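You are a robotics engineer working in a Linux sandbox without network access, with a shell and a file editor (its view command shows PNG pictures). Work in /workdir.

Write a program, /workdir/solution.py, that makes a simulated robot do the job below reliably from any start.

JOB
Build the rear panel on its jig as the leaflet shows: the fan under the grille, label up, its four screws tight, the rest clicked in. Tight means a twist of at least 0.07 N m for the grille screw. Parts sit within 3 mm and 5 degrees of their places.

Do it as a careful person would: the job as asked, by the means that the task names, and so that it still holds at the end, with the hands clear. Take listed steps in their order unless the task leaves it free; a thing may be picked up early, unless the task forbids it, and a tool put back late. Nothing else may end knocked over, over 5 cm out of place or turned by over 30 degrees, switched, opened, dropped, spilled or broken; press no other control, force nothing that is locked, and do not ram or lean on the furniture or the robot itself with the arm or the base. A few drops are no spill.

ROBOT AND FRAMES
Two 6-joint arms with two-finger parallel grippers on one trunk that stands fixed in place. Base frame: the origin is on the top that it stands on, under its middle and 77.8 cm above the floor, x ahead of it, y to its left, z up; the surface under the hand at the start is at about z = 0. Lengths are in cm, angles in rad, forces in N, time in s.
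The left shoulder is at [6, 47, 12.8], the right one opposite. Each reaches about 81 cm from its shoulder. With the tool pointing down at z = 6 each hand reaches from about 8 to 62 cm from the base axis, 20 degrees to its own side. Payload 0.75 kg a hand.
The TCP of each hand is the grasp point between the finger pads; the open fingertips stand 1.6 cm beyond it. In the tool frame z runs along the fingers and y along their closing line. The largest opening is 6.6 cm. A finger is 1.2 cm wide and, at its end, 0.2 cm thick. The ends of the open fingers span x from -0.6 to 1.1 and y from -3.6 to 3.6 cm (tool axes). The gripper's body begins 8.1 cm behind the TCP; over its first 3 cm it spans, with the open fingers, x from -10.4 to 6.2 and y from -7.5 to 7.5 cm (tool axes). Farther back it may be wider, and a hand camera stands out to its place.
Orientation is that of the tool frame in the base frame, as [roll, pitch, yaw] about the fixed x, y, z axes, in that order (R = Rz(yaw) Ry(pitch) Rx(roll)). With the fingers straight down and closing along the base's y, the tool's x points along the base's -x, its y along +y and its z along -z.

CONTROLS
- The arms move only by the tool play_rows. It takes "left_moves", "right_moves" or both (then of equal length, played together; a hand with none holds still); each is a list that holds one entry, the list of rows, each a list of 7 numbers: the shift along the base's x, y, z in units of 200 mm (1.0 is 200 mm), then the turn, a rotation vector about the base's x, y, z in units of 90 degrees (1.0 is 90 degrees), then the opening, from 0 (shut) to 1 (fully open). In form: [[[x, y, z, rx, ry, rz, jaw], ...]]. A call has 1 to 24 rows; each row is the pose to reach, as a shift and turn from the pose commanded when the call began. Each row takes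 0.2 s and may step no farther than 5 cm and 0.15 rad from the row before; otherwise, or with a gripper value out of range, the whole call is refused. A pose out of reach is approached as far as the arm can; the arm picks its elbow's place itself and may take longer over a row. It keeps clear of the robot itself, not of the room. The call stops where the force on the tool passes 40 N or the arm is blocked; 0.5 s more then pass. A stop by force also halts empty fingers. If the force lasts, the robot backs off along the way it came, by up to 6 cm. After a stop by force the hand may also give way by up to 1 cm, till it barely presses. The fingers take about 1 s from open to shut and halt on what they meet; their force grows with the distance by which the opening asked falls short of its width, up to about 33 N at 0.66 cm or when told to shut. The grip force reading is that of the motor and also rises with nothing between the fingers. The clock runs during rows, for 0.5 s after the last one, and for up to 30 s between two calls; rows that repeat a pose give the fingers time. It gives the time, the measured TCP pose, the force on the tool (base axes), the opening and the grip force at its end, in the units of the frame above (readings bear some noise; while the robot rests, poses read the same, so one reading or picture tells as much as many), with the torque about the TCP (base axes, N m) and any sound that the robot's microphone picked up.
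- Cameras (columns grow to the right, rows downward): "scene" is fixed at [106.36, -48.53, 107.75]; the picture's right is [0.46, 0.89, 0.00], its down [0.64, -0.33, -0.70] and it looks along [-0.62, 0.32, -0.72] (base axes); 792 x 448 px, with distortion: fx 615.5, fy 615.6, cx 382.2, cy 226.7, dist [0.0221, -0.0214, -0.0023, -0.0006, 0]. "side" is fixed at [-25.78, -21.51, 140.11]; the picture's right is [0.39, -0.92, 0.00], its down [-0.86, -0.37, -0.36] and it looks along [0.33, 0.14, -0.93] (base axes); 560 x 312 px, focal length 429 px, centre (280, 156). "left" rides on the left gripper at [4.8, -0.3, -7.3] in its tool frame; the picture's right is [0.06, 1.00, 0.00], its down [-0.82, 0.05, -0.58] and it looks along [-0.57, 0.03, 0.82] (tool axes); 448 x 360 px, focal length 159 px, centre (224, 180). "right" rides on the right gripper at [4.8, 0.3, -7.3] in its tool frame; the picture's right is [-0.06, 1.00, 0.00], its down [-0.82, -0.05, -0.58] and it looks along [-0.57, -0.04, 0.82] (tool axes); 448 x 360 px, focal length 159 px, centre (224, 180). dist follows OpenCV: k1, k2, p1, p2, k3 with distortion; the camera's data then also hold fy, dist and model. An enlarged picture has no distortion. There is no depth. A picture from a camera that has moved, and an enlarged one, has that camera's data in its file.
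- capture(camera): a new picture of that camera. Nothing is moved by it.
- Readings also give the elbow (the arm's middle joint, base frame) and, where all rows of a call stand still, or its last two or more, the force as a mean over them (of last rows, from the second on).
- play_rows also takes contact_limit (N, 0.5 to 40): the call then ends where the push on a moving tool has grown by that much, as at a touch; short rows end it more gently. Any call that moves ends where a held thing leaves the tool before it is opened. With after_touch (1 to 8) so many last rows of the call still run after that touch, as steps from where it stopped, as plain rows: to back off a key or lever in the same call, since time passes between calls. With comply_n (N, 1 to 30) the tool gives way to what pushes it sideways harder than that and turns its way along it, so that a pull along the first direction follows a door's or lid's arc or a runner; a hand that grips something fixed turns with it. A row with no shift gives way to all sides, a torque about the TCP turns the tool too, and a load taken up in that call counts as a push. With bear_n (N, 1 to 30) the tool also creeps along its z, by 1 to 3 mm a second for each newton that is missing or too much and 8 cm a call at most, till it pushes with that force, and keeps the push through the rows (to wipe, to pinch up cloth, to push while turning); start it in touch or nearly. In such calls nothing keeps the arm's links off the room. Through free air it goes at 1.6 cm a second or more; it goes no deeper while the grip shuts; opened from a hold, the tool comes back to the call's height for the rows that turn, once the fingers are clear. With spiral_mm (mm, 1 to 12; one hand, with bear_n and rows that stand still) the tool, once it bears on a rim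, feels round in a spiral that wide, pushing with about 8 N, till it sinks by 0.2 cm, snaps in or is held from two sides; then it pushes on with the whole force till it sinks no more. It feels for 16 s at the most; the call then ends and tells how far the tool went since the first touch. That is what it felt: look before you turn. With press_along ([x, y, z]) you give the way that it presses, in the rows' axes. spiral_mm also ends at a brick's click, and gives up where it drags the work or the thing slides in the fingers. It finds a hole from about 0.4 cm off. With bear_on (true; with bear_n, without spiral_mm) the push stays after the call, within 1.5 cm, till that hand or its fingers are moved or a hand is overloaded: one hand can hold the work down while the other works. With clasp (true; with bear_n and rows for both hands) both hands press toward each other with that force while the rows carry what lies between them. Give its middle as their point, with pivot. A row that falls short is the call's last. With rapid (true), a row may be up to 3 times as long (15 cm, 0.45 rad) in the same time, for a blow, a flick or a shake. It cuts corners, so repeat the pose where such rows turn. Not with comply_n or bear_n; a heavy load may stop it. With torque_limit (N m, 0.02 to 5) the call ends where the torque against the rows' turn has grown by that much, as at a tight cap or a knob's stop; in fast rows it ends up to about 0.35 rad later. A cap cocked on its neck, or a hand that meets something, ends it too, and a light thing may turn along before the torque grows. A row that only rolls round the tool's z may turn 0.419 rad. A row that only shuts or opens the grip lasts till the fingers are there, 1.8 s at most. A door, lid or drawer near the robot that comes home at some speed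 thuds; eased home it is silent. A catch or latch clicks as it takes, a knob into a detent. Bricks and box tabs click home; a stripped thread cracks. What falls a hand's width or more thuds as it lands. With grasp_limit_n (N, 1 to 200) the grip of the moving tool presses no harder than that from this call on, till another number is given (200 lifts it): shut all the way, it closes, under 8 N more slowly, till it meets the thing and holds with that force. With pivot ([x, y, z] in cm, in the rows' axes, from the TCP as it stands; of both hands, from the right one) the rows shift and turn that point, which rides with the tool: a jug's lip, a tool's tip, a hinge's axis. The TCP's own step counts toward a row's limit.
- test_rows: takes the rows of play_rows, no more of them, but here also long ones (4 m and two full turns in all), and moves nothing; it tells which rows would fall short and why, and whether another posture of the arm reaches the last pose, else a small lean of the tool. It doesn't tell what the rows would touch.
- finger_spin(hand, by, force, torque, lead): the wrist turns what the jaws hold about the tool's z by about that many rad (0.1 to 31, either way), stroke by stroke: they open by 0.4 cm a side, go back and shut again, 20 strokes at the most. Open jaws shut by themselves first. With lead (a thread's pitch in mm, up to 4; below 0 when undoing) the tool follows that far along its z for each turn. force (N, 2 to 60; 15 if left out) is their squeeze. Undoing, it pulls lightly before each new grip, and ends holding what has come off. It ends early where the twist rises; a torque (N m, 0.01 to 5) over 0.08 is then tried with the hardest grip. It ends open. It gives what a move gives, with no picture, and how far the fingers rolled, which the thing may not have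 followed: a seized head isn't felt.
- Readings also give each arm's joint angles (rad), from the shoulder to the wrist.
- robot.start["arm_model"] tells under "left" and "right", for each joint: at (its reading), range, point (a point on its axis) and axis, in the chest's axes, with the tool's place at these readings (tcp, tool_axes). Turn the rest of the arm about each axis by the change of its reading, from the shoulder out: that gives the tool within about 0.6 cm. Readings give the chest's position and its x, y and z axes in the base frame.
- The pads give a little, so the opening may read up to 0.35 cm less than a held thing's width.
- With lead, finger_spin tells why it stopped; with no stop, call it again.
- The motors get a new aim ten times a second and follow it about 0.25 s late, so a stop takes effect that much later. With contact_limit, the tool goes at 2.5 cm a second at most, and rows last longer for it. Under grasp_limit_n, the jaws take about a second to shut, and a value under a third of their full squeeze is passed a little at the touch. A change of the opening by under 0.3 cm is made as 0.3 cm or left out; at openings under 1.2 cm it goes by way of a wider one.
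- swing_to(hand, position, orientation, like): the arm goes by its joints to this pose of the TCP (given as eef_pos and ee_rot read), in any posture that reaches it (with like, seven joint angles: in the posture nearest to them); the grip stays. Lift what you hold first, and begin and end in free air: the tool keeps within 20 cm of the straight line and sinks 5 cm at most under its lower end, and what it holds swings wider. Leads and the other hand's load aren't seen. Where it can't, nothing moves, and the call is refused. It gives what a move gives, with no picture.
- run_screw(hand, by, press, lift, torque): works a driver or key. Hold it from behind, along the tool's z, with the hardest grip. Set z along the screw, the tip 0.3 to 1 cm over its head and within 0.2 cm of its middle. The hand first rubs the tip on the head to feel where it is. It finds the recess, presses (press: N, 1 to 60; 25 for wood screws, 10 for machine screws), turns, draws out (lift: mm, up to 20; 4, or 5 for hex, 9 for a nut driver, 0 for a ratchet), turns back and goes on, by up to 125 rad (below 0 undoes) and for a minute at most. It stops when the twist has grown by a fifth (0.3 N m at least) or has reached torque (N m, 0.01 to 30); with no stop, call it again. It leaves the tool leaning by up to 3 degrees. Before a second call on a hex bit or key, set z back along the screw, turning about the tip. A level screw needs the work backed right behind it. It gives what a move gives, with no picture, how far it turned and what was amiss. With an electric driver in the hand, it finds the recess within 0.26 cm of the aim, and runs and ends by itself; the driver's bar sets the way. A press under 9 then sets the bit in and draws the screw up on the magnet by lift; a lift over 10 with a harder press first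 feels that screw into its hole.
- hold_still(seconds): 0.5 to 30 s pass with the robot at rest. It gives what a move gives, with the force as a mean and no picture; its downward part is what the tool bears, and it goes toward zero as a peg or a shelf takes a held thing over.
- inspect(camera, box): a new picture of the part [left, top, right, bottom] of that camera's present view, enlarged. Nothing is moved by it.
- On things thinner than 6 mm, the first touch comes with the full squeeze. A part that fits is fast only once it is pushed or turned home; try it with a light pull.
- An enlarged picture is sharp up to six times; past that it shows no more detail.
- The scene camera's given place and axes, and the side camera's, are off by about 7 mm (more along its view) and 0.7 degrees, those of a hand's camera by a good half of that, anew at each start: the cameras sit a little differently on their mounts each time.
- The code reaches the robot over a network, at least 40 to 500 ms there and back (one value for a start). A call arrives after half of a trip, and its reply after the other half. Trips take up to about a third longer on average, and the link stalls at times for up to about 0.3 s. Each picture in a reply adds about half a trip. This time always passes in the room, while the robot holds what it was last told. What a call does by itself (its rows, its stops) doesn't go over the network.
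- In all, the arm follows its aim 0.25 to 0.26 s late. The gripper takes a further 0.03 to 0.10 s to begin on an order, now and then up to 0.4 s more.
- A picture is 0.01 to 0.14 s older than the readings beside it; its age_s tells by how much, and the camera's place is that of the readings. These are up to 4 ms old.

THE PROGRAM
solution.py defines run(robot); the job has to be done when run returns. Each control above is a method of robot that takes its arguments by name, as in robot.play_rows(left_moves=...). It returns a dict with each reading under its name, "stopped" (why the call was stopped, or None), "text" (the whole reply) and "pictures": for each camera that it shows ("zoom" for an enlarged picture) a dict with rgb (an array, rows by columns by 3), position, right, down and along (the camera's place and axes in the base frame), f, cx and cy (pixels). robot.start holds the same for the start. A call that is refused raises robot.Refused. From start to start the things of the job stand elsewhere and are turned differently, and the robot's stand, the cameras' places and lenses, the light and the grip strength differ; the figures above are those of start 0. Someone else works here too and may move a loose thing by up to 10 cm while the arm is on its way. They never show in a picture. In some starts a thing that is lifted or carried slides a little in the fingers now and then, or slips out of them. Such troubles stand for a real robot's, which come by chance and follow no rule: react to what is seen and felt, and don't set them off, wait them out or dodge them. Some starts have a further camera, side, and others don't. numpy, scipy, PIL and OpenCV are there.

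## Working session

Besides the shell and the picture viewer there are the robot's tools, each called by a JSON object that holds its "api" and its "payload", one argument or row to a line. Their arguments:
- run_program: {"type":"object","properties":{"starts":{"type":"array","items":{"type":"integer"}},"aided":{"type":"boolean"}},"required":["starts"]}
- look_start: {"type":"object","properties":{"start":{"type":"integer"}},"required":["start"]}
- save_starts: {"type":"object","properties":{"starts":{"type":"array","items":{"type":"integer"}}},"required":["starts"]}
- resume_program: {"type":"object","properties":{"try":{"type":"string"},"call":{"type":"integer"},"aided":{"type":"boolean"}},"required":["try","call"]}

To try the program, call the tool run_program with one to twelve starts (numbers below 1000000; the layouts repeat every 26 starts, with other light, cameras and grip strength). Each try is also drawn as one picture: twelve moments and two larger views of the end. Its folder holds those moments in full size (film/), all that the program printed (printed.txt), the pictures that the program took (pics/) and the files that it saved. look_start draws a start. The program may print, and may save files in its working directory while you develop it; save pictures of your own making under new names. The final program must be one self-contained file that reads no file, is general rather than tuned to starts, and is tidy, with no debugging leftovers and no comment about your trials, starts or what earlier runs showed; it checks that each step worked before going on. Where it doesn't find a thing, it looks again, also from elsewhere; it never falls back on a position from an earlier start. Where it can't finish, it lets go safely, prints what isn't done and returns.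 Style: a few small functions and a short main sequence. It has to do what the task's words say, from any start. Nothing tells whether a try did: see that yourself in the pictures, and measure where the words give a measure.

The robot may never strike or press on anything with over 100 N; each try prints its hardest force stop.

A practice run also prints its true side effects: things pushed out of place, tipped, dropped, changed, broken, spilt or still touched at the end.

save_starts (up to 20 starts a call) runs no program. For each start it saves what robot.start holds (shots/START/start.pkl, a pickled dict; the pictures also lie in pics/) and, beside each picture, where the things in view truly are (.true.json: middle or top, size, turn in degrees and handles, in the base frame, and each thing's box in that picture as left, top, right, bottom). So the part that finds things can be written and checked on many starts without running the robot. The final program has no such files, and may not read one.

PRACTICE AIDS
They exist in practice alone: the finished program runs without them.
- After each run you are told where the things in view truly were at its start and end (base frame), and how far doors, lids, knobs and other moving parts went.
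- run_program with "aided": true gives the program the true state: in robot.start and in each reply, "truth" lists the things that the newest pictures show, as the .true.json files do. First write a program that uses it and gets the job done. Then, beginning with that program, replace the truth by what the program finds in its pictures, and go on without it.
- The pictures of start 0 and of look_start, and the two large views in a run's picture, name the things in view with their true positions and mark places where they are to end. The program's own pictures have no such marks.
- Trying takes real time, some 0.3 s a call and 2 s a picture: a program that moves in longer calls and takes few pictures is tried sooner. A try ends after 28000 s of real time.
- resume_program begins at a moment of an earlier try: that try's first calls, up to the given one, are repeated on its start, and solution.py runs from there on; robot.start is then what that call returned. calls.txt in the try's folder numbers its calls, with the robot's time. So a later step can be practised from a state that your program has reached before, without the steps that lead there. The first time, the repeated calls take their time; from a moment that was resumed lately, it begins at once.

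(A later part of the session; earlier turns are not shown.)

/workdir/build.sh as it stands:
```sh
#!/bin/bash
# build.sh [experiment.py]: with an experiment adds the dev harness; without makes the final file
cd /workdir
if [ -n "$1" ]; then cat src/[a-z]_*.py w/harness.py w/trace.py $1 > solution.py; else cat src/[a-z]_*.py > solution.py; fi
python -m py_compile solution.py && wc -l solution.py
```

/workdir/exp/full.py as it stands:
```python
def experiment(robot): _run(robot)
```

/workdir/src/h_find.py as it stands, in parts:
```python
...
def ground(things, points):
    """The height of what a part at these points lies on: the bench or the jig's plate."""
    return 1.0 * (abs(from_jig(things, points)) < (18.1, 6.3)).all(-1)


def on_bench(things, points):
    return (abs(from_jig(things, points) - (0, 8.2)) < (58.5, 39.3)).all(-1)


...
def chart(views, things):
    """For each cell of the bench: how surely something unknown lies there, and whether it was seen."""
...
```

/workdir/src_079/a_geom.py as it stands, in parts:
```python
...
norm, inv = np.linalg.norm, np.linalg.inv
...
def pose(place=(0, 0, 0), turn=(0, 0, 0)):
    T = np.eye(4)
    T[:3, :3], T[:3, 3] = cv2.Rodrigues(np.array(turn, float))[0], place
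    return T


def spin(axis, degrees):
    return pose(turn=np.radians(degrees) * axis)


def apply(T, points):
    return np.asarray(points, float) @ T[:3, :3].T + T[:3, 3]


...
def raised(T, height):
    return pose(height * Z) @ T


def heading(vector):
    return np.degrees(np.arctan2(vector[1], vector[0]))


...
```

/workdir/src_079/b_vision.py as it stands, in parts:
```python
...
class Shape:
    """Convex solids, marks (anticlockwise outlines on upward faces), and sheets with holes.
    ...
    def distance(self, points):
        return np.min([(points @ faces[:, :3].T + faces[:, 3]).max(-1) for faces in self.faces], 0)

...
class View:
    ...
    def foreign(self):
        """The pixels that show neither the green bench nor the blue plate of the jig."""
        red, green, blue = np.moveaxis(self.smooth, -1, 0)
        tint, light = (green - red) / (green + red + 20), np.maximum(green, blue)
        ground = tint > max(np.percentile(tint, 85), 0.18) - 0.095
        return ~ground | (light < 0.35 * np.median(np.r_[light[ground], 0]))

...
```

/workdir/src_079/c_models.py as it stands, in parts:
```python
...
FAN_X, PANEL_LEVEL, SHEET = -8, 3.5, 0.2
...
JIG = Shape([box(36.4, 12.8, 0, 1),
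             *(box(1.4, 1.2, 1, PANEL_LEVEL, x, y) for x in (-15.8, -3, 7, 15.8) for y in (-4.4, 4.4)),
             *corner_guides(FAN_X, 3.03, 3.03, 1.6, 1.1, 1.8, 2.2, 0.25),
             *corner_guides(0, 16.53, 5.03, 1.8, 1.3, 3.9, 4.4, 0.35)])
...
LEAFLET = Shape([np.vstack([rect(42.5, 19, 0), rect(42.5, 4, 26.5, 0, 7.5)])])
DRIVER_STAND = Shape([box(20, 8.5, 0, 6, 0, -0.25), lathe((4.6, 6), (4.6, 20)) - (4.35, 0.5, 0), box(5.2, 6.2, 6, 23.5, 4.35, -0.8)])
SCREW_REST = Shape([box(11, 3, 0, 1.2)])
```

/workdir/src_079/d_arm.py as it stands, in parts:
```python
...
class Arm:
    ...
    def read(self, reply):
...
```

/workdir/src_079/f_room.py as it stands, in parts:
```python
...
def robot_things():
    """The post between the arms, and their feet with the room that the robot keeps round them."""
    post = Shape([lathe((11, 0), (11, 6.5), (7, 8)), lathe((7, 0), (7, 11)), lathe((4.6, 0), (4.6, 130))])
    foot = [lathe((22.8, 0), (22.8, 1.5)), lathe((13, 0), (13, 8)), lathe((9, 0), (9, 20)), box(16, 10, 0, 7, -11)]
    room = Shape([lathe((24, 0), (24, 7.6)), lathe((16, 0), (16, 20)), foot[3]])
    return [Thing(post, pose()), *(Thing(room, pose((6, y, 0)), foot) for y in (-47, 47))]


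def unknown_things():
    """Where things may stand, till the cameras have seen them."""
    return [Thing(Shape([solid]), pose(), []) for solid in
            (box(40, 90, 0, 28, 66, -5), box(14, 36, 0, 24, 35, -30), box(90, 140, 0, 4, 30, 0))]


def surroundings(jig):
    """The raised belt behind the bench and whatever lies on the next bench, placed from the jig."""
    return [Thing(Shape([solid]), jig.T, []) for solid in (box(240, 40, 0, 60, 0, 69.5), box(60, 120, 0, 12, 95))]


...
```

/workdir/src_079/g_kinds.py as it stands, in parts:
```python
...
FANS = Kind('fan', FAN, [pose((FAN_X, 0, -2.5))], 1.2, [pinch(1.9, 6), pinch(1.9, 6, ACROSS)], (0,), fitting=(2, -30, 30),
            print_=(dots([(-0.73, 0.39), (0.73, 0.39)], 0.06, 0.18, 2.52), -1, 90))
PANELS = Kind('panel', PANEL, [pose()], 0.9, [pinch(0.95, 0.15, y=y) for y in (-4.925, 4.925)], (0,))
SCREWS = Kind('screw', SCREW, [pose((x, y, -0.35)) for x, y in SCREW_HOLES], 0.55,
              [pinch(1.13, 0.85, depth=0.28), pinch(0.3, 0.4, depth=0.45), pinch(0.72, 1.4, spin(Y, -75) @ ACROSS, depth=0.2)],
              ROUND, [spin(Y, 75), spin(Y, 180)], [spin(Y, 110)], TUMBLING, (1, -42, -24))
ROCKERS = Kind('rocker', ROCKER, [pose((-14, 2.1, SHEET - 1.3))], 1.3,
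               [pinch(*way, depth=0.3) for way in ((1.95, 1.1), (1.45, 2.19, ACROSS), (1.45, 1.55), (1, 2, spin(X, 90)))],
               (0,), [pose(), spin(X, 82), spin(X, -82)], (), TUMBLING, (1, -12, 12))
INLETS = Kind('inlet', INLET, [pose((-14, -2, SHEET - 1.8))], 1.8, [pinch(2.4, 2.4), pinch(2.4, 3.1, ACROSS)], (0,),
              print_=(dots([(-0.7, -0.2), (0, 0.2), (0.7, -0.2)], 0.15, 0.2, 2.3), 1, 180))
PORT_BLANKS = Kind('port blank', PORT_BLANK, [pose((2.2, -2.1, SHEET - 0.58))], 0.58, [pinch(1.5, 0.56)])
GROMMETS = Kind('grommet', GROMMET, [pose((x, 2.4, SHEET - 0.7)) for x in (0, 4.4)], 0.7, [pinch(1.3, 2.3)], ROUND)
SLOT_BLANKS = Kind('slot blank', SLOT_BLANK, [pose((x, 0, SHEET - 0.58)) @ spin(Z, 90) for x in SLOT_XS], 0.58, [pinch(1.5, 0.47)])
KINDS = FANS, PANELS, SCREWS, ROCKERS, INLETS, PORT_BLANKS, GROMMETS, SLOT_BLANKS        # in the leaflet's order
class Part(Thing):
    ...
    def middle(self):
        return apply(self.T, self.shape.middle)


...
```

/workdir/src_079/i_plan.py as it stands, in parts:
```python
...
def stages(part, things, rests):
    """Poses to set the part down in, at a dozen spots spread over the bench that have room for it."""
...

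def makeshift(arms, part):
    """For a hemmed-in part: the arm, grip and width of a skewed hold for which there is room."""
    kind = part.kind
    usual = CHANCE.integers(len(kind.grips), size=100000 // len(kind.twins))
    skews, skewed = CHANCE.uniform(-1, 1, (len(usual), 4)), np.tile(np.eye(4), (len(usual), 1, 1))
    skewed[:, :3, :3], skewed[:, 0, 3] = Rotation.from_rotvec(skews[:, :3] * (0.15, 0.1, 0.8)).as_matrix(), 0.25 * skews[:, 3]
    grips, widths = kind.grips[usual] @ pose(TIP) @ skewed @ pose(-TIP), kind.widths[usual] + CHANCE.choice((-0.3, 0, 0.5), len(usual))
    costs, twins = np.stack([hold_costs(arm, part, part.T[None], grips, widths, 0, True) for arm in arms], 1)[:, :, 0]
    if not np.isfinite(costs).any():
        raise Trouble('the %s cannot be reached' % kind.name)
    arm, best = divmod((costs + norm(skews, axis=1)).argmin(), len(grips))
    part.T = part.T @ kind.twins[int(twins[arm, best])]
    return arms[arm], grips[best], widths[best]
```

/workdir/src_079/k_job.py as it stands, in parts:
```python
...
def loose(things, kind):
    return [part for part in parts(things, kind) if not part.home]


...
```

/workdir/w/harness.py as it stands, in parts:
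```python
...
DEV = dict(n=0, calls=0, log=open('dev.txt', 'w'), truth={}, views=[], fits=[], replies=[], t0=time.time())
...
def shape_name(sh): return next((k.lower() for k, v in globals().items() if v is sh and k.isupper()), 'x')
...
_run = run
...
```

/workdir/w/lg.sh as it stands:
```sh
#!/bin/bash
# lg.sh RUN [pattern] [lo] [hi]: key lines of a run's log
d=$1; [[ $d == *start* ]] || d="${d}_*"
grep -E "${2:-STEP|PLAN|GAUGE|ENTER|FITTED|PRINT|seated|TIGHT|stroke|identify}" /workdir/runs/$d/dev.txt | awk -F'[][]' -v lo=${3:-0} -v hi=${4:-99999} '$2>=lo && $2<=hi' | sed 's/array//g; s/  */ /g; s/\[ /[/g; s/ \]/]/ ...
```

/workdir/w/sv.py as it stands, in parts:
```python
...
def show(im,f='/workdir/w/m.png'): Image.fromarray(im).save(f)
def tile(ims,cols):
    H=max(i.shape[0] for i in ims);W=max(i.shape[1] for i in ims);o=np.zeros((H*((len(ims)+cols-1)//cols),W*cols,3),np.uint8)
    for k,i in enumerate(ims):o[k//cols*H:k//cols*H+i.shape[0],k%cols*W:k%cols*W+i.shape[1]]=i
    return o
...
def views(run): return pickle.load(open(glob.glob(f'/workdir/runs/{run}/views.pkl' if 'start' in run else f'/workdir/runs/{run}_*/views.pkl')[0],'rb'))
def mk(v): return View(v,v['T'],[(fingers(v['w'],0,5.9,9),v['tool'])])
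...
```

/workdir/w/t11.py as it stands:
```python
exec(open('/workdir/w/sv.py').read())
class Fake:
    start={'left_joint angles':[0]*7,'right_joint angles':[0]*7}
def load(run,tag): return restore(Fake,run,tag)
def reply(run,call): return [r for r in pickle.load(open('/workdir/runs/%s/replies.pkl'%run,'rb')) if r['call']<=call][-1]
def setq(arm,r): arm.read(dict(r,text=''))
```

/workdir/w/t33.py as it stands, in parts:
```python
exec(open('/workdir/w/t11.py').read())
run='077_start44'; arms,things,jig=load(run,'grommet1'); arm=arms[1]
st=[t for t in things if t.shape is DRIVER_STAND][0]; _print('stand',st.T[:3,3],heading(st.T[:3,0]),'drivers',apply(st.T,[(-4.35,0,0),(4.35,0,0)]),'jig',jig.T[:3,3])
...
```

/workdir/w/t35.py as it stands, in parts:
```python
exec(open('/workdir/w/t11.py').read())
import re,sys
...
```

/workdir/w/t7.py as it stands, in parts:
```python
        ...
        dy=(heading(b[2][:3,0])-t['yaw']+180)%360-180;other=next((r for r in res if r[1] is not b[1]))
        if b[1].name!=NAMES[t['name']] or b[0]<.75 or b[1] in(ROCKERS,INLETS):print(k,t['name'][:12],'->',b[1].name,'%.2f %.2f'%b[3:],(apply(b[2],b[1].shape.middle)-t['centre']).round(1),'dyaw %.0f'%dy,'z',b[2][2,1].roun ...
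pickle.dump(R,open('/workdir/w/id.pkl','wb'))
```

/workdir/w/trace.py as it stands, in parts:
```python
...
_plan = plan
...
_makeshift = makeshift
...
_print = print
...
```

```bash
cd /workdir && cat w/sv.py && ls runs/077_start39/ck_* | tr '\n' ' ' && cat > w/t37.py <<'EOF'
"""Monte Carlo: a part moved by up to 10 cm; can it still be got at?  t37.py SEED N"""
exec(open('/workdir/w/t11.py').read())
import sys,glob
rng=np.random.default_rng(int(sys.argv[1])); N=int(sys.argv[2]); out=[]; t00=time.time()
runs=[r.split('/')[-1] for r in sorted(glob.glob('/workdir/runs/077_*')+glob.glob('/workdir/runs/068_*'))]
TAG={FANS:'fan1',PANELS:'panel1',SCREWS:'screw1',ROCKERS:'rocker1',INLETS:'inlet1',PORT_BLANKS:'portblank1',GROMMETS:'grommet1',SLOT_BLANKS:'slotblank1'}
def dense(kind):
    P=kind.shape.points; lo,hi=P.min(0),P.max(0); G=np.array(list(product(*(np.linspace(a,b,2+int((b-a)/.5)) for a,b in zip(lo,hi)))))
    return np.vstack([P,G[kind.shape.distance(G)<.01]])
D={k:dense(k) for k in KINDS}
def solid_gap(things,p,T):
    pts=apply(T,D[p.kind]); return min((t.shape if t.cover is t.shape.solids or t.shape is JIG or not t.cover else Shape(t.cover)).distance(apply(inv(t.T),pts[pts[:,2]>pts[:,2].min()+.05])).min() for t in things if t is not p)
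while len(out)<N:
    run=rng.choice(runs); kind=[FANS,PANELS,SCREWS,SCREWS,SCREWS,SCREWS,ROCKERS,INLETS,PORT_BLANKS,GROMMETS,GROMMETS,SLOT_BLANKS,SLOT_BLANKS,SLOT_BLANKS,SLOT_BLANKS][rng.integers(15)]
    try: arms,things,jig=load(run,TAG[kind])
    except IndexError: continue
    if not any(t.T is jig.T and t is not jig for t in things): things+=surroundings(jig)
    ps=loose(things,kind)
    if not ps: continue
    p=ps[rng.integers(len(ps))]; staged=rng.random()<.4 and kind is not PANELS
    if staged: S=stages(p,things,kind.rests); p.T=S[rng.integers(len(S)//3)]
    for _ in range(30):
        a=rng.uniform(0,7); m=p.middle()*(1,1,0); T=pose(m+rng.uniform(2,10)*np.array([np.cos(a),np.sin(a),0]))@spin(Z,rng.uniform(-60,60)*(.2 if kind is PANELS else 1))@pose(-m)@p.T
        c=apply(T,kind.shape.middle); g=solid_gap(things,p,T)
        if g>0.02 and on_bench(things,c) and (ground(things,apply(T,kind.shape.points))==ground(things,p.middle())).all(): break
    else: continue
    p.T=T; r=_plan(arms,p,raised(jig.T,PANEL_LEVEL)@kind.seats[0],True,0); o='plan'
    if not r:
        try: _makeshift(arms,p); o='makeshift'
        except Trouble: o='FAIL'
    out.append(dict(run=run,tag=TAG[kind],i=things.index(p),T=T,o=o,kind=kind.name,gap=g,staged=staged))
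    if o=='FAIL': _print(run,kind.name,c.round(1),'yaw %.0f'%heading(T[:3,0]),'gap %.1f'%g,'staged'*staged,flush=True)
pickle.dump(out,open('/workdir/w/mc%s.pkl'%sys.argv[1],'wb'))
_print(Counter((o['kind'],o['o']) for o in out),'%.0f s'%(time.time()-t00))
EOF
./build.sh exp/full.py; cd w; (OMP_NUM_THREADS=1 timeout 560 python t37.py 1 200 > o1.txt 2>&1 &  OMP_NUM_THREADS=1 timeout 560 python t37.py 2 200 > o2.txt 2>&1; wait); cat o1.txt o2.txt
```

```text
import os,json,glob,sys;os.chdir('/tmp')
exec(open('/workdir/solution.py').read())
seek=_seek;np.set_printoptions(precision=2,suppress=True,linewidth=200)
def show(im,f='/workdir/w/m.png'): Image.fromarray(im).save(f)
def tile(ims,cols):
    H=max(i.shape[0] for i in ims);W=max(i.shape[1] for i in ims);o=np.zeros((H*((len(ims)+cols-1)//cols),W*cols,3),np.uint8)
    for k,i in enumerate(ims):o[k//cols*H:k//cols*H+i.shape[0],k%cols*W:k%cols*W+i.shape[1]]=i
    return o
def overlay(v,items,k=1,px=3,gamma=.75,crop=None):
    im=cv2.resize((255*(v.rgb/255.)**gamma).astype(np.uint8),None,fx=k,fy=k,interpolation=cv2.INTER_CUBIC);U=[]
    for (sh,T),col in zip(items,[(255,0,0),(255,255,0),(0,0,255),(255,0,255)]*9):
        P,_=sh.visible_edges(v,T,px);uv=((v.project(apply(T,P))+0.5)*k).astype(int);im[uv[:,1],uv[:,0]]=col;U.append(uv)
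    if crop and len(U[0]):
        c=np.clip((U[0].min(0)+U[0].max(0))//2-crop//2,0,np.array(im.shape[1::-1])-crop);im=im[c[1]:c[1]+crop,c[0]:c[0]+crop]
    return np.ascontiguousarray(im[::-1,::-1])
def views(run): return pickle.load(open(glob.glob(f'/workdir/runs/{run}/views.pkl' if 'start' in run else f'/workdir/runs/{run}_*/views.pkl')[0],'rb'))
def mk(v): return View(v,v['T'],[(fingers(v['w'],0,5.9,9),v['tool'])])
def plot(series,title='',W=260,H=200,ylim=None):
    im=np.full((H,W,3),255,np.uint8);xs=np.concatenate([s[0] for s in series]);ys=np.concatenate([s[1] for s in series])
    x0,x1=xs.min(),xs.max();y0,y1=ylim or (ys.min(),ys.max());X=lambda x:int(5+(x-x0)/(x1-x0+1e-9)*(W-10));Y=lambda y:int(H-5-(y-y0)/(y1-y0+1e-9)*(H-20))
    st=next(s for s in (.01,.02,.05,.1,.2,.5,1,2,5,10,20,50,100,1000) if (y1-y0)/s<8)
    for y in np.arange(np.ceil(y0/st)*st,y1,st): cv2.line(im,(0,Y(y)),(W,Y(y)),(200,200,200));cv2.putText(im,'%g'%round(y,3),(0,Y(y)),0,.35,(0,0,0))
    if x0<0<x1: cv2.line(im,(X(0),0),(X(0),H),(200,200,200))
    for x,y,c in series:
        for a,b in zip(x,y): cv2.circle(im,(X(a),Y(b)),1,dict(k=(0,0,0),b=(0,0,255),r=(255,0,0),g=(0,160,0))[c],-1)
    cv2.putText(im,title,(40,10),0,.4,(0,0,0));return im
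runs/077_start39/ck_clearthejig.pkl runs/077_start39/ck_end.pkl runs/077_start39/ck_fan1.pkl runs/077_start39/ck_grommet1.pkl runs/077_start39/ck_grommet2.pkl runs/077_start39/ck_inlet1.pkl runs/077_start39/ck_panel1.pkl runs/077_start39/ck_portblank1.pkl runs/077_start39/ck_rocker1.pkl runs/077_start39/ck_screw1.pkl runs/077_start39/ck_screw2.pkl runs/077_start39/ck_screw3.pkl runs/077_start39/ck_screw4.pkl runs/077_start39/ck_slotblank1.pkl runs/077_start39/ck_slotblank2.pkl runs/077_start39/ck_slotblank3.pkl runs/077_start39/ck_slotblank4.pkl runs/077_start39/ck_t1.pkl runs/077_start39/ck_t2.pkl runs/077_start39/ck_t3.pkl runs/077_start39/ck_t4.pkl 1878 solution.py
068_start21 screw [ 29.  -37.7   0.4] yaw 53 gap 0.3 
Counter({('slot blank', 'plan'): 53, ('screw', 'plan'): 51, ('grommet', 'plan'): 20, ('fan', 'plan'): 17, ('rocker', 'plan'): 16, ('port blank', 'plan'): 13, ('panel', 'plan'): 11, ('inlet', 'plan'): 10, ('screw', 'makeshift'): 4, ('slot blank', 'makeshift'): 2, ('grommet', 'makeshift'): 2, ('screw', 'FAIL'): 1}) 554 s
Counter({('screw', 'plan'): 50, ('slot blank', 'plan'): 50, ('grommet', 'plan'): 25, ('panel', 'plan'): 20, ('port blank', 'plan'): 15, ('inlet', 'plan'): 13, ('fan', 'plan'): 12, ('rocker', 'plan'): 8, ('screw', 'makeshift'): 3, ('slot blank', 'makeshift'): 3, ('rocker', 'makeshift'): 1}) 425 s
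```

```bash
cd /workdir/w && sed -e 's/if g>0.02 and/if 0.6>g>0.02 and/' -e 's/range(30)/range(60)/' -e 's/while len(out)<N:/while len(out)<N and time.time()-t00<530:/' t37.py > t38.py && (OMP_NUM_THREADS=1 timeout 575 python t38.py 3 200 > o1.txt 2>&1 &  OMP_NUM_THREADS=1 timeout 575 python t38.py 4 200 > o2.txt 2>&1; wait); cat o1.txt o2.txt
```

```text
068_start15 slot blank [5.6 3.  0.8] yaw -62 gap 0.5 staged
077_start43 slot blank [50.4 15.2  0.8] yaw -165 gap 0.6 
077_start50 slot blank [12.9 37.   0.8] yaw 37 gap 0.3 
Counter({('slot blank', 'plan'): 21, ('screw', 'plan'): 16, ('grommet', 'plan'): 12, ('screw', 'makeshift'): 12, ('fan', 'plan'): 9, ('inlet', 'plan'): 8, ('port blank', 'plan'): 6, ('grommet', 'makeshift'): 4, ('panel', 'plan'): 3, ('rocker', 'plan'): 3, ('slot blank', 'FAIL'): 3, ('rocker', 'makeshift'): 2, ('inlet', 'makeshift'): 1, ('slot blank', 'makeshift'): 1}) 533 s
068_start20 screw [  7.8 -35.3   0.4] yaw 156 gap 0.2 
077_start50 grommet [ 24.4 -42.3   0.8] yaw 85 gap 0.2 
Counter({('slot blank', 'plan'): 28, ('screw', 'plan'): 24, ('screw', 'makeshift'): 20, ('grommet', 'plan'): 13, ('panel', 'plan'): 10, ('port blank', 'plan'): 7, ('fan', 'plan'): 6, ('slot blank', 'makeshift'): 4, ('rocker', 'plan'): 4, ('rocker', 'makeshift'): 2, ('inlet', 'plan'): 2, ('inlet', 'makeshift'): 1, ('screw', 'FAIL'): 1, ('grommet', 'FAIL'): 1, ('grommet', 'makeshift'): 1}) 532 s
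```

```bash
cd /workdir
cat > exp/early.py <<'EOF'
def experiment(robot):
    DEV['until'] = 'fit fan'; DEV['limit'] = 4
    _run(robot)
EOF
./build.sh exp/early.py
```

```text
1880 solution.py
```

{"api": "run_program", "payload": {
  "starts": [65,91],
  "aided": true
}}

```text
start 65: the program ran to its end; ended at 716 s after 317 calls; force stops 0; side effects: none; picture: runs/080_start65/film.png
truly, at the start (base frame, cm): exhaust fan middle [17.9, 14.6, 1.3], turned 96.0 degrees; rear panel middle [36.7, -8.7, 0.8], turned -90.0 degrees; grille screw middle [22.8, -34.0, 0.4], turned -61.0 degrees; grille screw middle [24.4, -21.7, 1.4], turned 9.0 degrees; grille screw middle [11.9, -14.9, 0.4], turned 10.0 degrees; grille screw middle [10.6, -21.1, 0.4], turned 86.0 degrees; power inlet middle [16.0, 32.7, 1.3], turned -161.0 degrees; snap-in rocker middle [35.0, 21.8, 0.8], turned 63.0 degrees; port blank middle [49.4, 26.2, 0.9], turned 103.0 degrees; grommet middle [5.2, -10.3, 0.7], turned 31.0 degrees; grommet middle [21.1, -27.8, 0.7], turned 143.0 degrees; slot blank middle [8.8, -1.3, 0.9], turned -13.0 degrees; slot blank middle [27.7, 19.6, 0.9], turned -33.0 degrees; slot blank middle [5.7, 18.0, 0.9], turned -78.0 degrees; slot blank middle [37.6, 14.8, 0.9], turned 77.0 degrees; rear panel leaflet middle [55.4, -8.1, 13.3], turned -95.0 degrees
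truly, at the end (base frame, cm): exhaust fan middle [17.9, 14.6, 1.3], turned 96.0 degrees; rear panel middle [36.7, -8.7, 0.8], turned -90.0 degrees; grille screw middle [22.8, -34.0, 0.4], turned -61.0 degrees; grille screw middle [40.0, -28.4, 0.4], turned -47.0 degrees; grille screw middle [11.9, -14.9, 0.4], turned 10.0 degrees; grille screw middle [10.6, -21.1, 0.4], turned 86.0 degrees; power inlet middle [16.0, 32.7, 1.3], turned -161.0 degrees; snap-in rocker middle [35.0, 21.8, 0.8], turned 63.0 degrees; port blank middle [49.4, 26.2, 0.9], turned 103.0 degrees; grommet middle [5.2, -10.3, 0.7], turned 31.0 degrees; grommet middle [21.1, -27.8, 0.7], turned 143.0 degrees; slot blank middle [8.8, -1.3, 0.9], turned -13.0 degrees; slot blank middle [27.7, 19.6, 0.9], turned -33.0 degrees; slot blank middle [5.7, 18.0, 0.9], turned -78.0 degrees; slot blank middle [37.6, 14.8, 0.9], turned 77.0 degrees; cross screwdriver middle [29.5, -33.6, 10.1], turned -90.0 degrees
truly, parts that move: exhaust fan rotor turns from 0 (shut) to 360 (open) degrees: 1.7 at the start, 1.7 to 1.7 on the way, 1.7 at the end; way bar (green end pushed in: it drives in; red: o slides from -5 (shut) to 5 (open) mm: 5 at the start, 5 to 5 on the way, 5 at the end
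[317] enough
[317] real 236 s, 317 calls

start 91: the program ran to its end; ended at 357 s after 172 calls; force stops 0; side effects: none; picture: runs/080_start91/film.png
truly, at the start (base frame, cm): exhaust fan middle [17.9, 14.6, 1.3], turned 96.0 degrees; rear panel middle [36.7, -8.7, 0.8], turned -90.0 degrees; grille screw middle [22.8, -34.0, 0.4], turned -61.0 degrees; grille screw middle [24.4, -21.7, 1.4], turned 9.0 degrees; grille screw middle [11.9, -14.9, 0.4], turned 10.0 degrees; power inlet middle [16.0, 32.7, 1.3], turned -161.0 degrees; snap-in rocker middle [35.0, 21.8, 0.8], turned 63.0 degrees; port blank middle [49.4, 26.2, 0.9], turned 103.0 degrees; grommet middle [5.2, -10.3, 0.7], turned 31.0 degrees; grommet middle [21.1, -27.8, 0.7], turned 143.0 degrees; slot blank middle [8.8, -1.3, 0.9], turned -13.0 degrees; slot blank middle [27.7, 19.6, 0.9], turned -33.0 degrees; slot blank middle [5.7, 18.0, 0.9], turned -78.0 degrees; slot blank middle [37.6, 14.8, 0.9], turned 77.0 degrees; cross screwdriver middle [29.5, -33.6, 10.1], turned -90.0 degrees; rear panel leaflet middle [55.4, -8.1, 13.3], turned -95.0 degrees
truly, at the end (base frame, cm): exhaust fan middle [17.9, 14.6, 1.3], turned 96.0 degrees; rear panel middle [36.7, -8.7, 0.8], turned -90.0 degrees; grille screw middle [39.9, -30.1, 0.4], turned -44.0 degrees; grille screw middle [11.9, -14.9, 0.4], turned 10.0 degrees; power inlet middle [16.0, 32.7, 1.3], turned -161.0 degrees; snap-in rocker middle [35.0, 21.8, 0.8], turned 63.0 degrees; port blank middle [49.4, 26.2, 0.9], turned 103.0 degrees; grommet middle [5.2, -10.3, 0.7], turned 31.0 degrees; grommet middle [21.1, -27.8, 0.7], turned 143.0 degrees; slot blank middle [8.8, -1.3, 0.9], turned -13.0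 degrees; slot blank middle [27.7, 19.6, 0.9], turned -33.0 degrees; slot blank middle [5.7, 18.0, 0.9], turned -78.0 degrees; slot blank middle [37.6, 14.8, 0.9], turned 77.0 degrees; cross screwdriver middle [29.5, -33.6, 10.1], turned -90.0 degrees; electric cross screwdriver shaft middle [29.5, -42.3, 5.5], turned to 0.0 degrees (shut 0.0, open 360.0); way bar (green end pushed in: it drives in; red: o middle [28.9, -42.3, 10.8], slid to 0.5 (shut -0.5, open 0.5)
truly, parts that move: way bar (green end pushed in: it drives in; red: o slides from -5 (shut) to 5 (open) mm: 5 at the start, 5 to 5 on the way, 5 at the end; exhaust fan rotor turns from 0 (shut) to 360 (open) degrees: 1.7 at the start, 1.7 to 1.7 on the way, 1.7 at the end; electric cross screwdriver shaft turns from 0 (shut) to 360 (open) degrees: 0 at the start, 0 to 0 on the way, 0 at the end
[172] enough
[172] real 134 s, 172 calls
```

```bash
cd /workdir && W=170 w/lg.sh 080_start65 "identify|PLAN|GAUGE|PRINT|RUMMAGE|fit screw" | tail -42; ls runs/080_start65/dbg | grep -n "id" | tail -30 | tr '\n' ' '
```

```text
[124] identify 0.93 ('slot blank', ([5.59, 18.4 , 0.82]), ([-0., 0., 1.])) area 14023
[126] identify 0.97 ('inlet', ([15.99, 33.17, 1.17]), ([0., 0., 1.])) area 18464
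[128] identify 0.95 ('fan', ([17.8 , 15.05, 1.19]), ([0., 0., 1.])) area 33267
[130] identify 0.90 ('slot blank', ([27.65, 19.97, 0.71]), ([0., 0., 1.])) area 12499
[132] identify 0.87 ('rocker', ([34.87, 22.16, 0.65]), ([0.88, -0.45, 0.14])) area 11442
[134] identify 0.95 ('slot blank', ([37.52, 15.28, 0.67]), ([-0. , 0.01, 1.])) area 13786
[136] identify 0.90 ('slot blank', ([8.69, -0.9 , 0.85]), ([0., 0., 1.])) area 13599
[140] identify 0.84 ('screw', ([24.57, -21.33, 1.38]), ([-0.96, -0.14, 0.26])) area 2572
[142] identify 0.82 ('screw', ([11.8 , -14.46, 0.38]), ([-0.95, -0.17, 0.26])) area 2115
[144] identify 0.91 ('grommet', ([21.17, -27.4 , 0.75]), ([-0., 0., 1.])) area 13238
[146] identify 0.89 ('screw', ([22.89, -33.61, 0.38]), ([-0.94, 0.23, 0.26])) area 2297
[148] identify 0.84 ('screw', ([10.57, -20.76, 0.38]), ([-0.06, -0.96, 0.26])) area 2174
[150] identify 0.98 ('grommet', ([4.96, -9.95, 0.67]), ([-0., 0., 1.])) area 14178
[152] identify 0.68 ('port blank', ([15.53, -33.74, 0.87]), ([0., 0., 1.])) area 21252
[156] identify 0.67 ('port blank', ([15.49, -33.73, 0.87]), ([0., 0., 1.])) area 20221
[177] identify 0.00 None area 1633
[181] identify 0.62 ('port blank', ([15.59, -33.6 , 0.91]), ([0., -0., 1.])) area 21551
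[185] identify 0.72 ('screw', ([15.93, 8.04, 1.7]), ([0., 0., -1.])) area 1033
[236] identify 0.00 None area 2929
[240] identify 0.68 ('port blank', ([15.55, -33.71, 0.89]), ([0., 0., 1.])) area 21020
[292] identify 0.71 ('port blank', ([15.92, -33.89, 0.76]), ([0.01, 0. , 1.])) area 18887
[294] identify 0.61 ('screw', ([26.24, -22.02, 1.38]), ([-0.1 , -0.96, 0.26])) area 1285
[298] PLAN none screw [24.57 -21.33 1.38]
[298] PLAN makeshift right w 1.9 lean 2 room 0.45
[303] fit screw share 1.00 moved [-0.03 -0.03 -0. 0.06 -0.2 0.26] at [25.21 -21.27 1.2]
[317] fit screw share 0.64 moved [0.1 0.02 -0.03 0.01 0.01 -2.68] at [40.16 -28.67 0.2]
[317] PRINT enough
[317] PRINT real 236 s, 317 calls
3:0124_003_id.jpg 4:0126_004_id.jpg 5:0128_005_id.jpg 6:0130_006_id.jpg 7:0132_007_id.jpg 8:0134_008_id.jpg 9:0136_009_id.jpg 10:0140_010_id.jpg 11:0142_011_id.jpg 12:0144_012_id.jpg 13:0146_013_id.jpg 14:0148_014_id.jpg 15:0150_015_id.jpg 16:0152_016_id.jpg 17:0156_017_id.jpg 18:0177_018_id.jpg 19:0181_019_id.jpg 20:0185_020_id.jpg 21:0236_021_id.jpg 22:0240_022_id.jpg 23:0292_023_id.jpg 24:0294_024_id.jpg 
```

```bash
cd /workdir && cat > w/t39.py <<'EOF'
"""survey chart of a run: t39.py RUN.."""
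exec(open('/workdir/w/t11.py').read())
import sys
ims=[]
for run in sys.argv[1:]:
    arms,things,jig=load(run,'end'); V=views(run); first=next(i for i,v in enumerate(V) if v['f']>200 and i>20 and v['side']=='right'); 
    Z_=[i for i,v in enumerate(V) if v['f']>200]; z=[i for i in Z_ if i>Z_[3]][0]
    VS=[mk(v) for v in V[Z_[3]+1:z]]
    base=robot_things()+unknown_things()+[jig,*surroundings(jig)]
    found,seen=chart(VS,base)
    _print(run,len(VS),[ (shape_name(t.shape),t.T[:2,3].round(1)) for t in things if not isinstance(t,Part)][3:])
    im=np.dstack([found*255,found*255,np.where(seen,found*255,120)]).astype(np.uint8)[::-1,::-1]; ims.append(np.ascontiguousarray(im))
    if len(sys.argv)==2: ims+= [cv2.resize(v.rgb[::-1,::-1],None,fx=.75,fy=.75) for v in VS if v.T[0,3]>35 and v.T[1,3]>0]+[cv2.resize(v.foreign()[::-1,::-1,None].repeat(3,2).astype(np.uint8)*255,None,fx=.75,fy=.75) for v in VS if v.T[0,3]>35 and v.T[1,3]>0]
show(tile(ims,3))
EOF
python w/t39.py 080_start65; W=170 w/lg.sh 080_start65 "identify|fit panel" 100 124
```

```text
080_start65 19 [('jig', array([20.7, -6.6])), ('x', array([20.7, -6.6])), ('x', array([20.7, -6.6])), ('leaflet', array([55.2, -7.2])), ('driver_stand', array([ 30.2, -37.8])), ('screw_rest', array([49.2, 27. ]))]
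[119] fit panel share 0.93 moved [-0.33 0.02 0.05 -0.03 0.06 -1.36] at [36.67 -8.23 0.05]
[119] fit panel share 0.68 moved [-0.23 0.04 0.05 -0.05 -0.01 -1.55] at [36.77 -8.21 0.05]
[124] identify 0.93 ('slot blank', ([5.59, 18.4 , 0.82]), ([-0., 0., 1.])) area 14023
```

View /workdir/w/m.png

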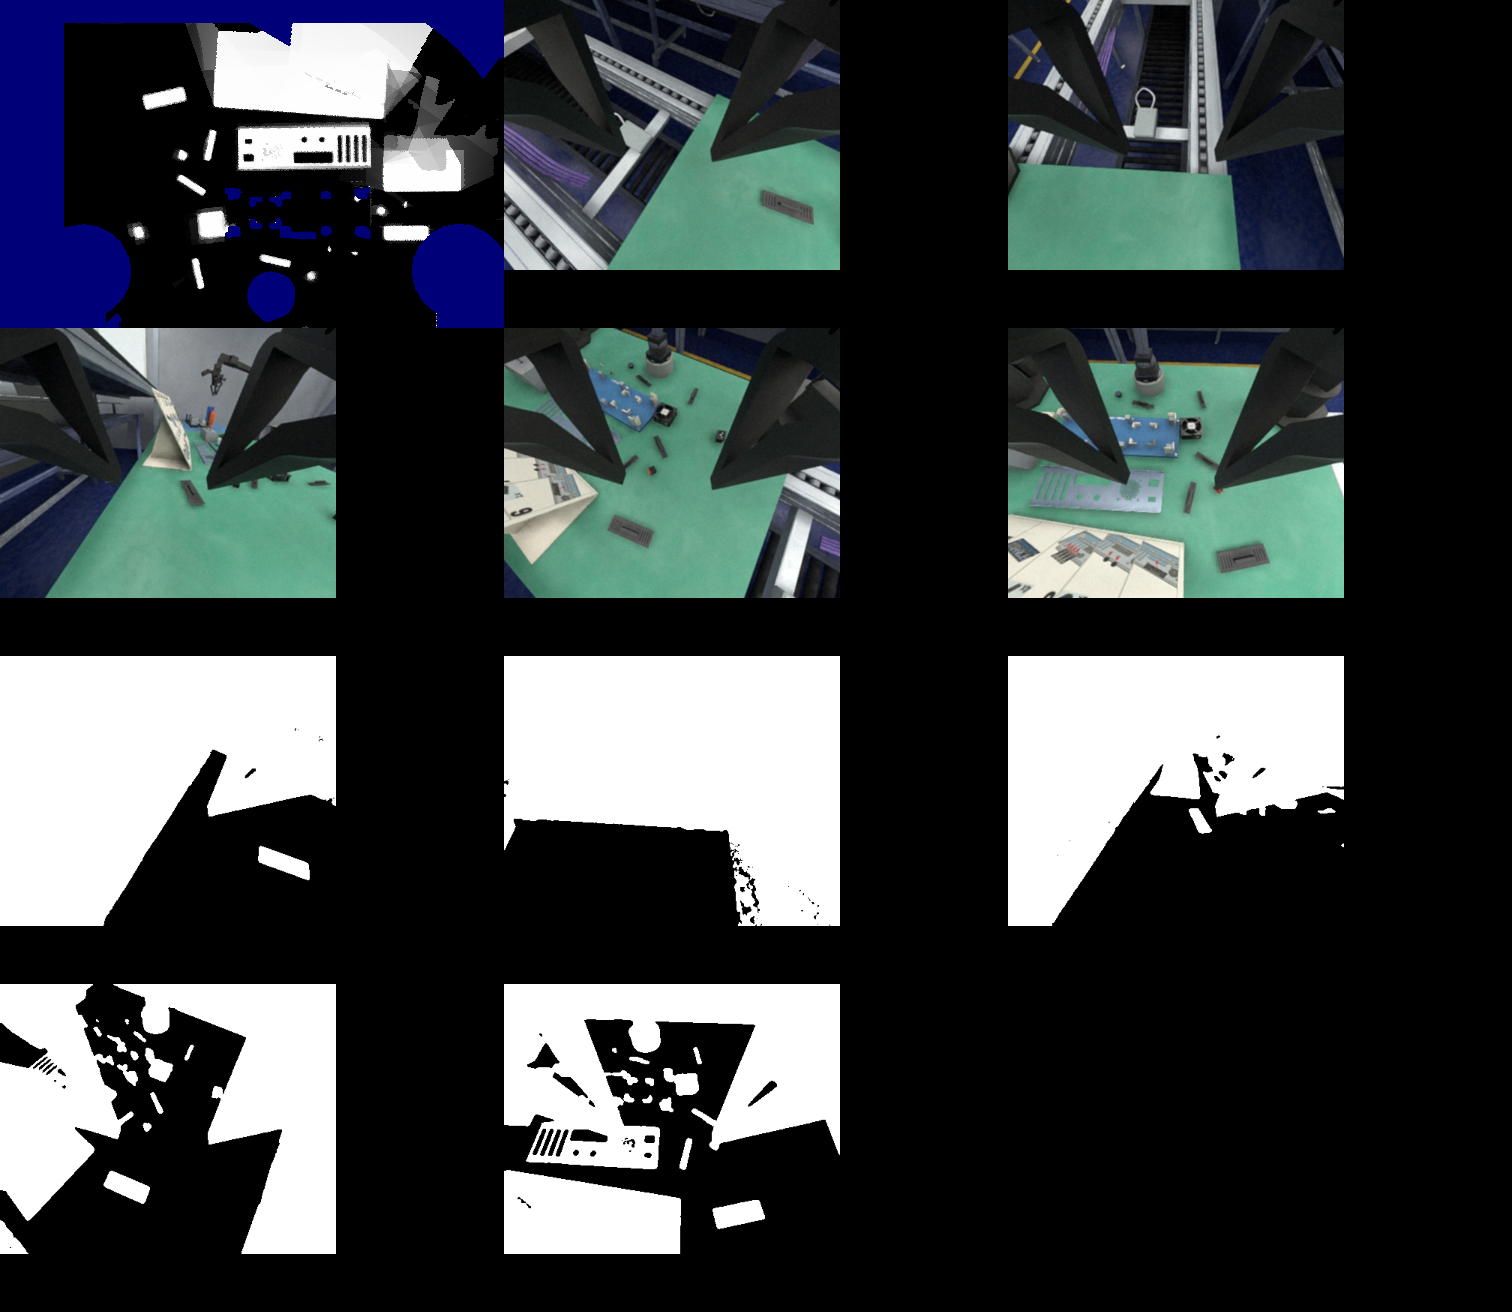

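```bash
cd /workdir && cat > w/t40.py <<'EOF'
exec(open('/workdir/w/t11.py').read())
import glob
for r in sorted(glob.glob('/workdir/runs/077_*')+glob.glob('/workdir/runs/068_*')+glob.glob('/workdir/runs/069_*')+glob.glob('/workdir/runs/080_*')):
    run=r.split('/')[-1]
    try: arms,things,jig=load(run,'fan1')
    except Exception as e: continue
    o=[]
    for t in things:
        if t.shape in (SCREW_REST,LEAFLET,DRIVER_STAND): D=inv(jig.T)@t.T; o.append('%s %5.1f %5.1f %3.0f'%(shape_name(t.shape)[:4],*D[:2,3],heading(D[:3,0])))
    _print(run,'jig %.1f %.1f %.0f'%(*jig.T[:2,3],heading(jig.T[:3,0])),' | '.join(o))
EOF
python w/t40.py
```

```text
068_start12 jig 25.9 -2.1 -90 leaf   7.6  33.8  -2 | driv  30.9   8.9   0 | scre  26.9  -5.3   0
068_start13 jig 20.9 -6.6 -90 leaf   0.6  34.6  -4 | driv  31.1   9.4   0 | scre  27.1  -5.1   0
068_start14 jig 25.9 8.1 -90 leaf  -0.4  37.4  -0 | driv  31.4   9.1  -0 | scre  26.9  -5.1  -0
068_start15 jig 26.3 7.9 -90 leaf  -3.6  36.7   0 | driv  31.1   9.3   0 | scre  26.9  -5.0   0
068_start16 jig 20.9 -6.8 -89 leaf   5.1  34.3   7 | driv  31.3   9.2  -1 | scre  26.9  -5.2  -1
068_start17 jig 21.0 -7.1 -90 leaf   1.5  32.5  -0 | driv  31.2   9.2  -0 | scre  26.9  -5.0  -0
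068_start18 jig 26.8 -2.2 -90 leaf   5.0  34.4  -2 | driv  30.9   8.8  -0 | scre  27.1  -5.7  -0
068_start19 jig 26.1 2.9 -90 leaf   4.7  33.9   0 | driv  30.6   8.8   0 | scre  27.0  -5.2   0
068_start20 jig 25.6 -1.9 -90 leaf  -8.4  34.9  -4 | driv  31.1   9.1  -0 | scre  26.8  -5.3  -0
068_start21 jig 25.7 -2.4 -91 leaf  10.7  35.9   1 | driv  30.8   8.6   1 | scre  27.2  -5.7   1
068_start22 jig 25.9 -1.6 -89 leaf  -0.4  35.4   1 | driv  30.5   9.4  -1 | scre  26.8  -5.0  -1
068_start23 jig 25.4 -2.1 -90 leaf  -1.3  34.9  -2 | driv  30.8   9.0   0 | scre  26.9  -5.2   0
069_start0 jig 26.4 -1.9 -90 leaf   0.6  33.3  -0 | driv  30.9   9.3  -0 | scre  26.9  -5.0  -0
069_start1 jig 25.4 7.9 -90 leaf  -2.8  36.1   0 | driv  31.2   9.1   0 | scre  26.7  -5.1   0
069_start11 jig 25.1 -2.0 -90 leaf   2.6  36.9  -0 | driv  30.8   9.0  -0 | scre  27.0  -5.2  -0
069_start19 jig 26.1 3.0 -90 leaf   4.8  34.0   0 | driv  30.7   8.9   0 | scre  27.0  -5.2   0
069_start24 jig 21.1 -7.0 -91 leaf   4.3  35.9  -3 | driv  31.4   9.0   1 | scre  27.0  -5.3   1
069_start25 jig 20.2 3.1 -90 leaf   3.3  36.0   2 | driv  31.2   9.1  -0 | scre  27.1  -5.1  -0
069_start3 jig 26.2 7.9 -90 leaf   2.3  36.8   2 | driv  30.9   8.9   0 | scre  26.9  -5.3   0
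069_start5 jig 25.7 3.1 -90 leaf   7.4  35.6   6 | driv  30.7   9.0  -0 | scre  26.9  -5.2  -0
069_start6 jig 26.0 -2.1 -90 leaf  -1.0  35.8   4 | driv  30.9   9.2   0 | scre  26.9  -5.1   0
069_start9 jig 25.4 2.9 -90 leaf   2.7  35.1   0 | driv  30.7   8.8   0 | scre  26.9  -5.4   0
077_start39 jig 20.8 -6.7 -90 leaf   0.6  34.7  -4 | driv  31.3   9.4  -0 | scre  27.1  -5.1  -0
077_start40 jig 25.8 8.1 -90 leaf  -0.4  37.4   0 | driv  31.3   9.2   0 | scre  26.9  -5.1   0
077_start41 jig 26.2 7.9 -90 leaf  -3.6  36.8  -0 | driv  31.2   9.0  -0 | scre  26.9  -5.0  -0
077_start42 jig 20.9 -6.7 -89 leaf   5.1  34.5   7 | driv  31.3   9.3  -1 | scre  27.0  -5.2  -1
077_start43 jig 21.0 -7.0 -90 leaf   1.6  32.5  -0 | driv  31.3   9.1  -0 | scre  27.0  -5.1  -0
077_start44 jig 26.6 -2.1 -90 leaf   4.9  34.6  -2 | driv  31.1   9.1  -0 | scre  26.8  -5.4  -0
077_start45 jig 26.0 2.9 -90 leaf   4.8  34.0   0 | driv  31.1   9.1   0 | scre  26.9  -5.2   0
077_start46 jig 25.7 -2.0 -90 leaf  -8.7  34.9  -2 | driv  30.6   8.8  -0 | scre  27.0  -5.1  -0
077_start47 jig 25.7 -2.4 -91 leaf  10.7  35.9   1 | driv  31.0   8.9   1 | scre  27.0  -5.7  -1
077_start48 jig 25.9 -1.7 -89 leaf  -0.2  35.3   1 | driv  30.4   9.4  -1 | scre  26.7  -5.0  -1
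077_start49 jig 25.4 -2.1 -90 leaf  -1.3  34.8  -2 | driv  30.8   9.0   0 | scre  26.9  -5.3   0
077_start50 jig 21.1 -7.0 -91 leaf   4.5  36.0  -3 | driv  31.3   9.1   1 | scre  27.0  -5.2   1
080_start65 jig 20.7 -6.6 -90 leaf   0.7  34.6  -4 | driv  31.2   9.5  -0 | scre -33.5  28.6  14
080_start91 jig 20.9 -6.7 -90 leaf   0.7  34.3  -4 | driv  31.3   9.3   0 | scre  27.0  -5.2   0
```

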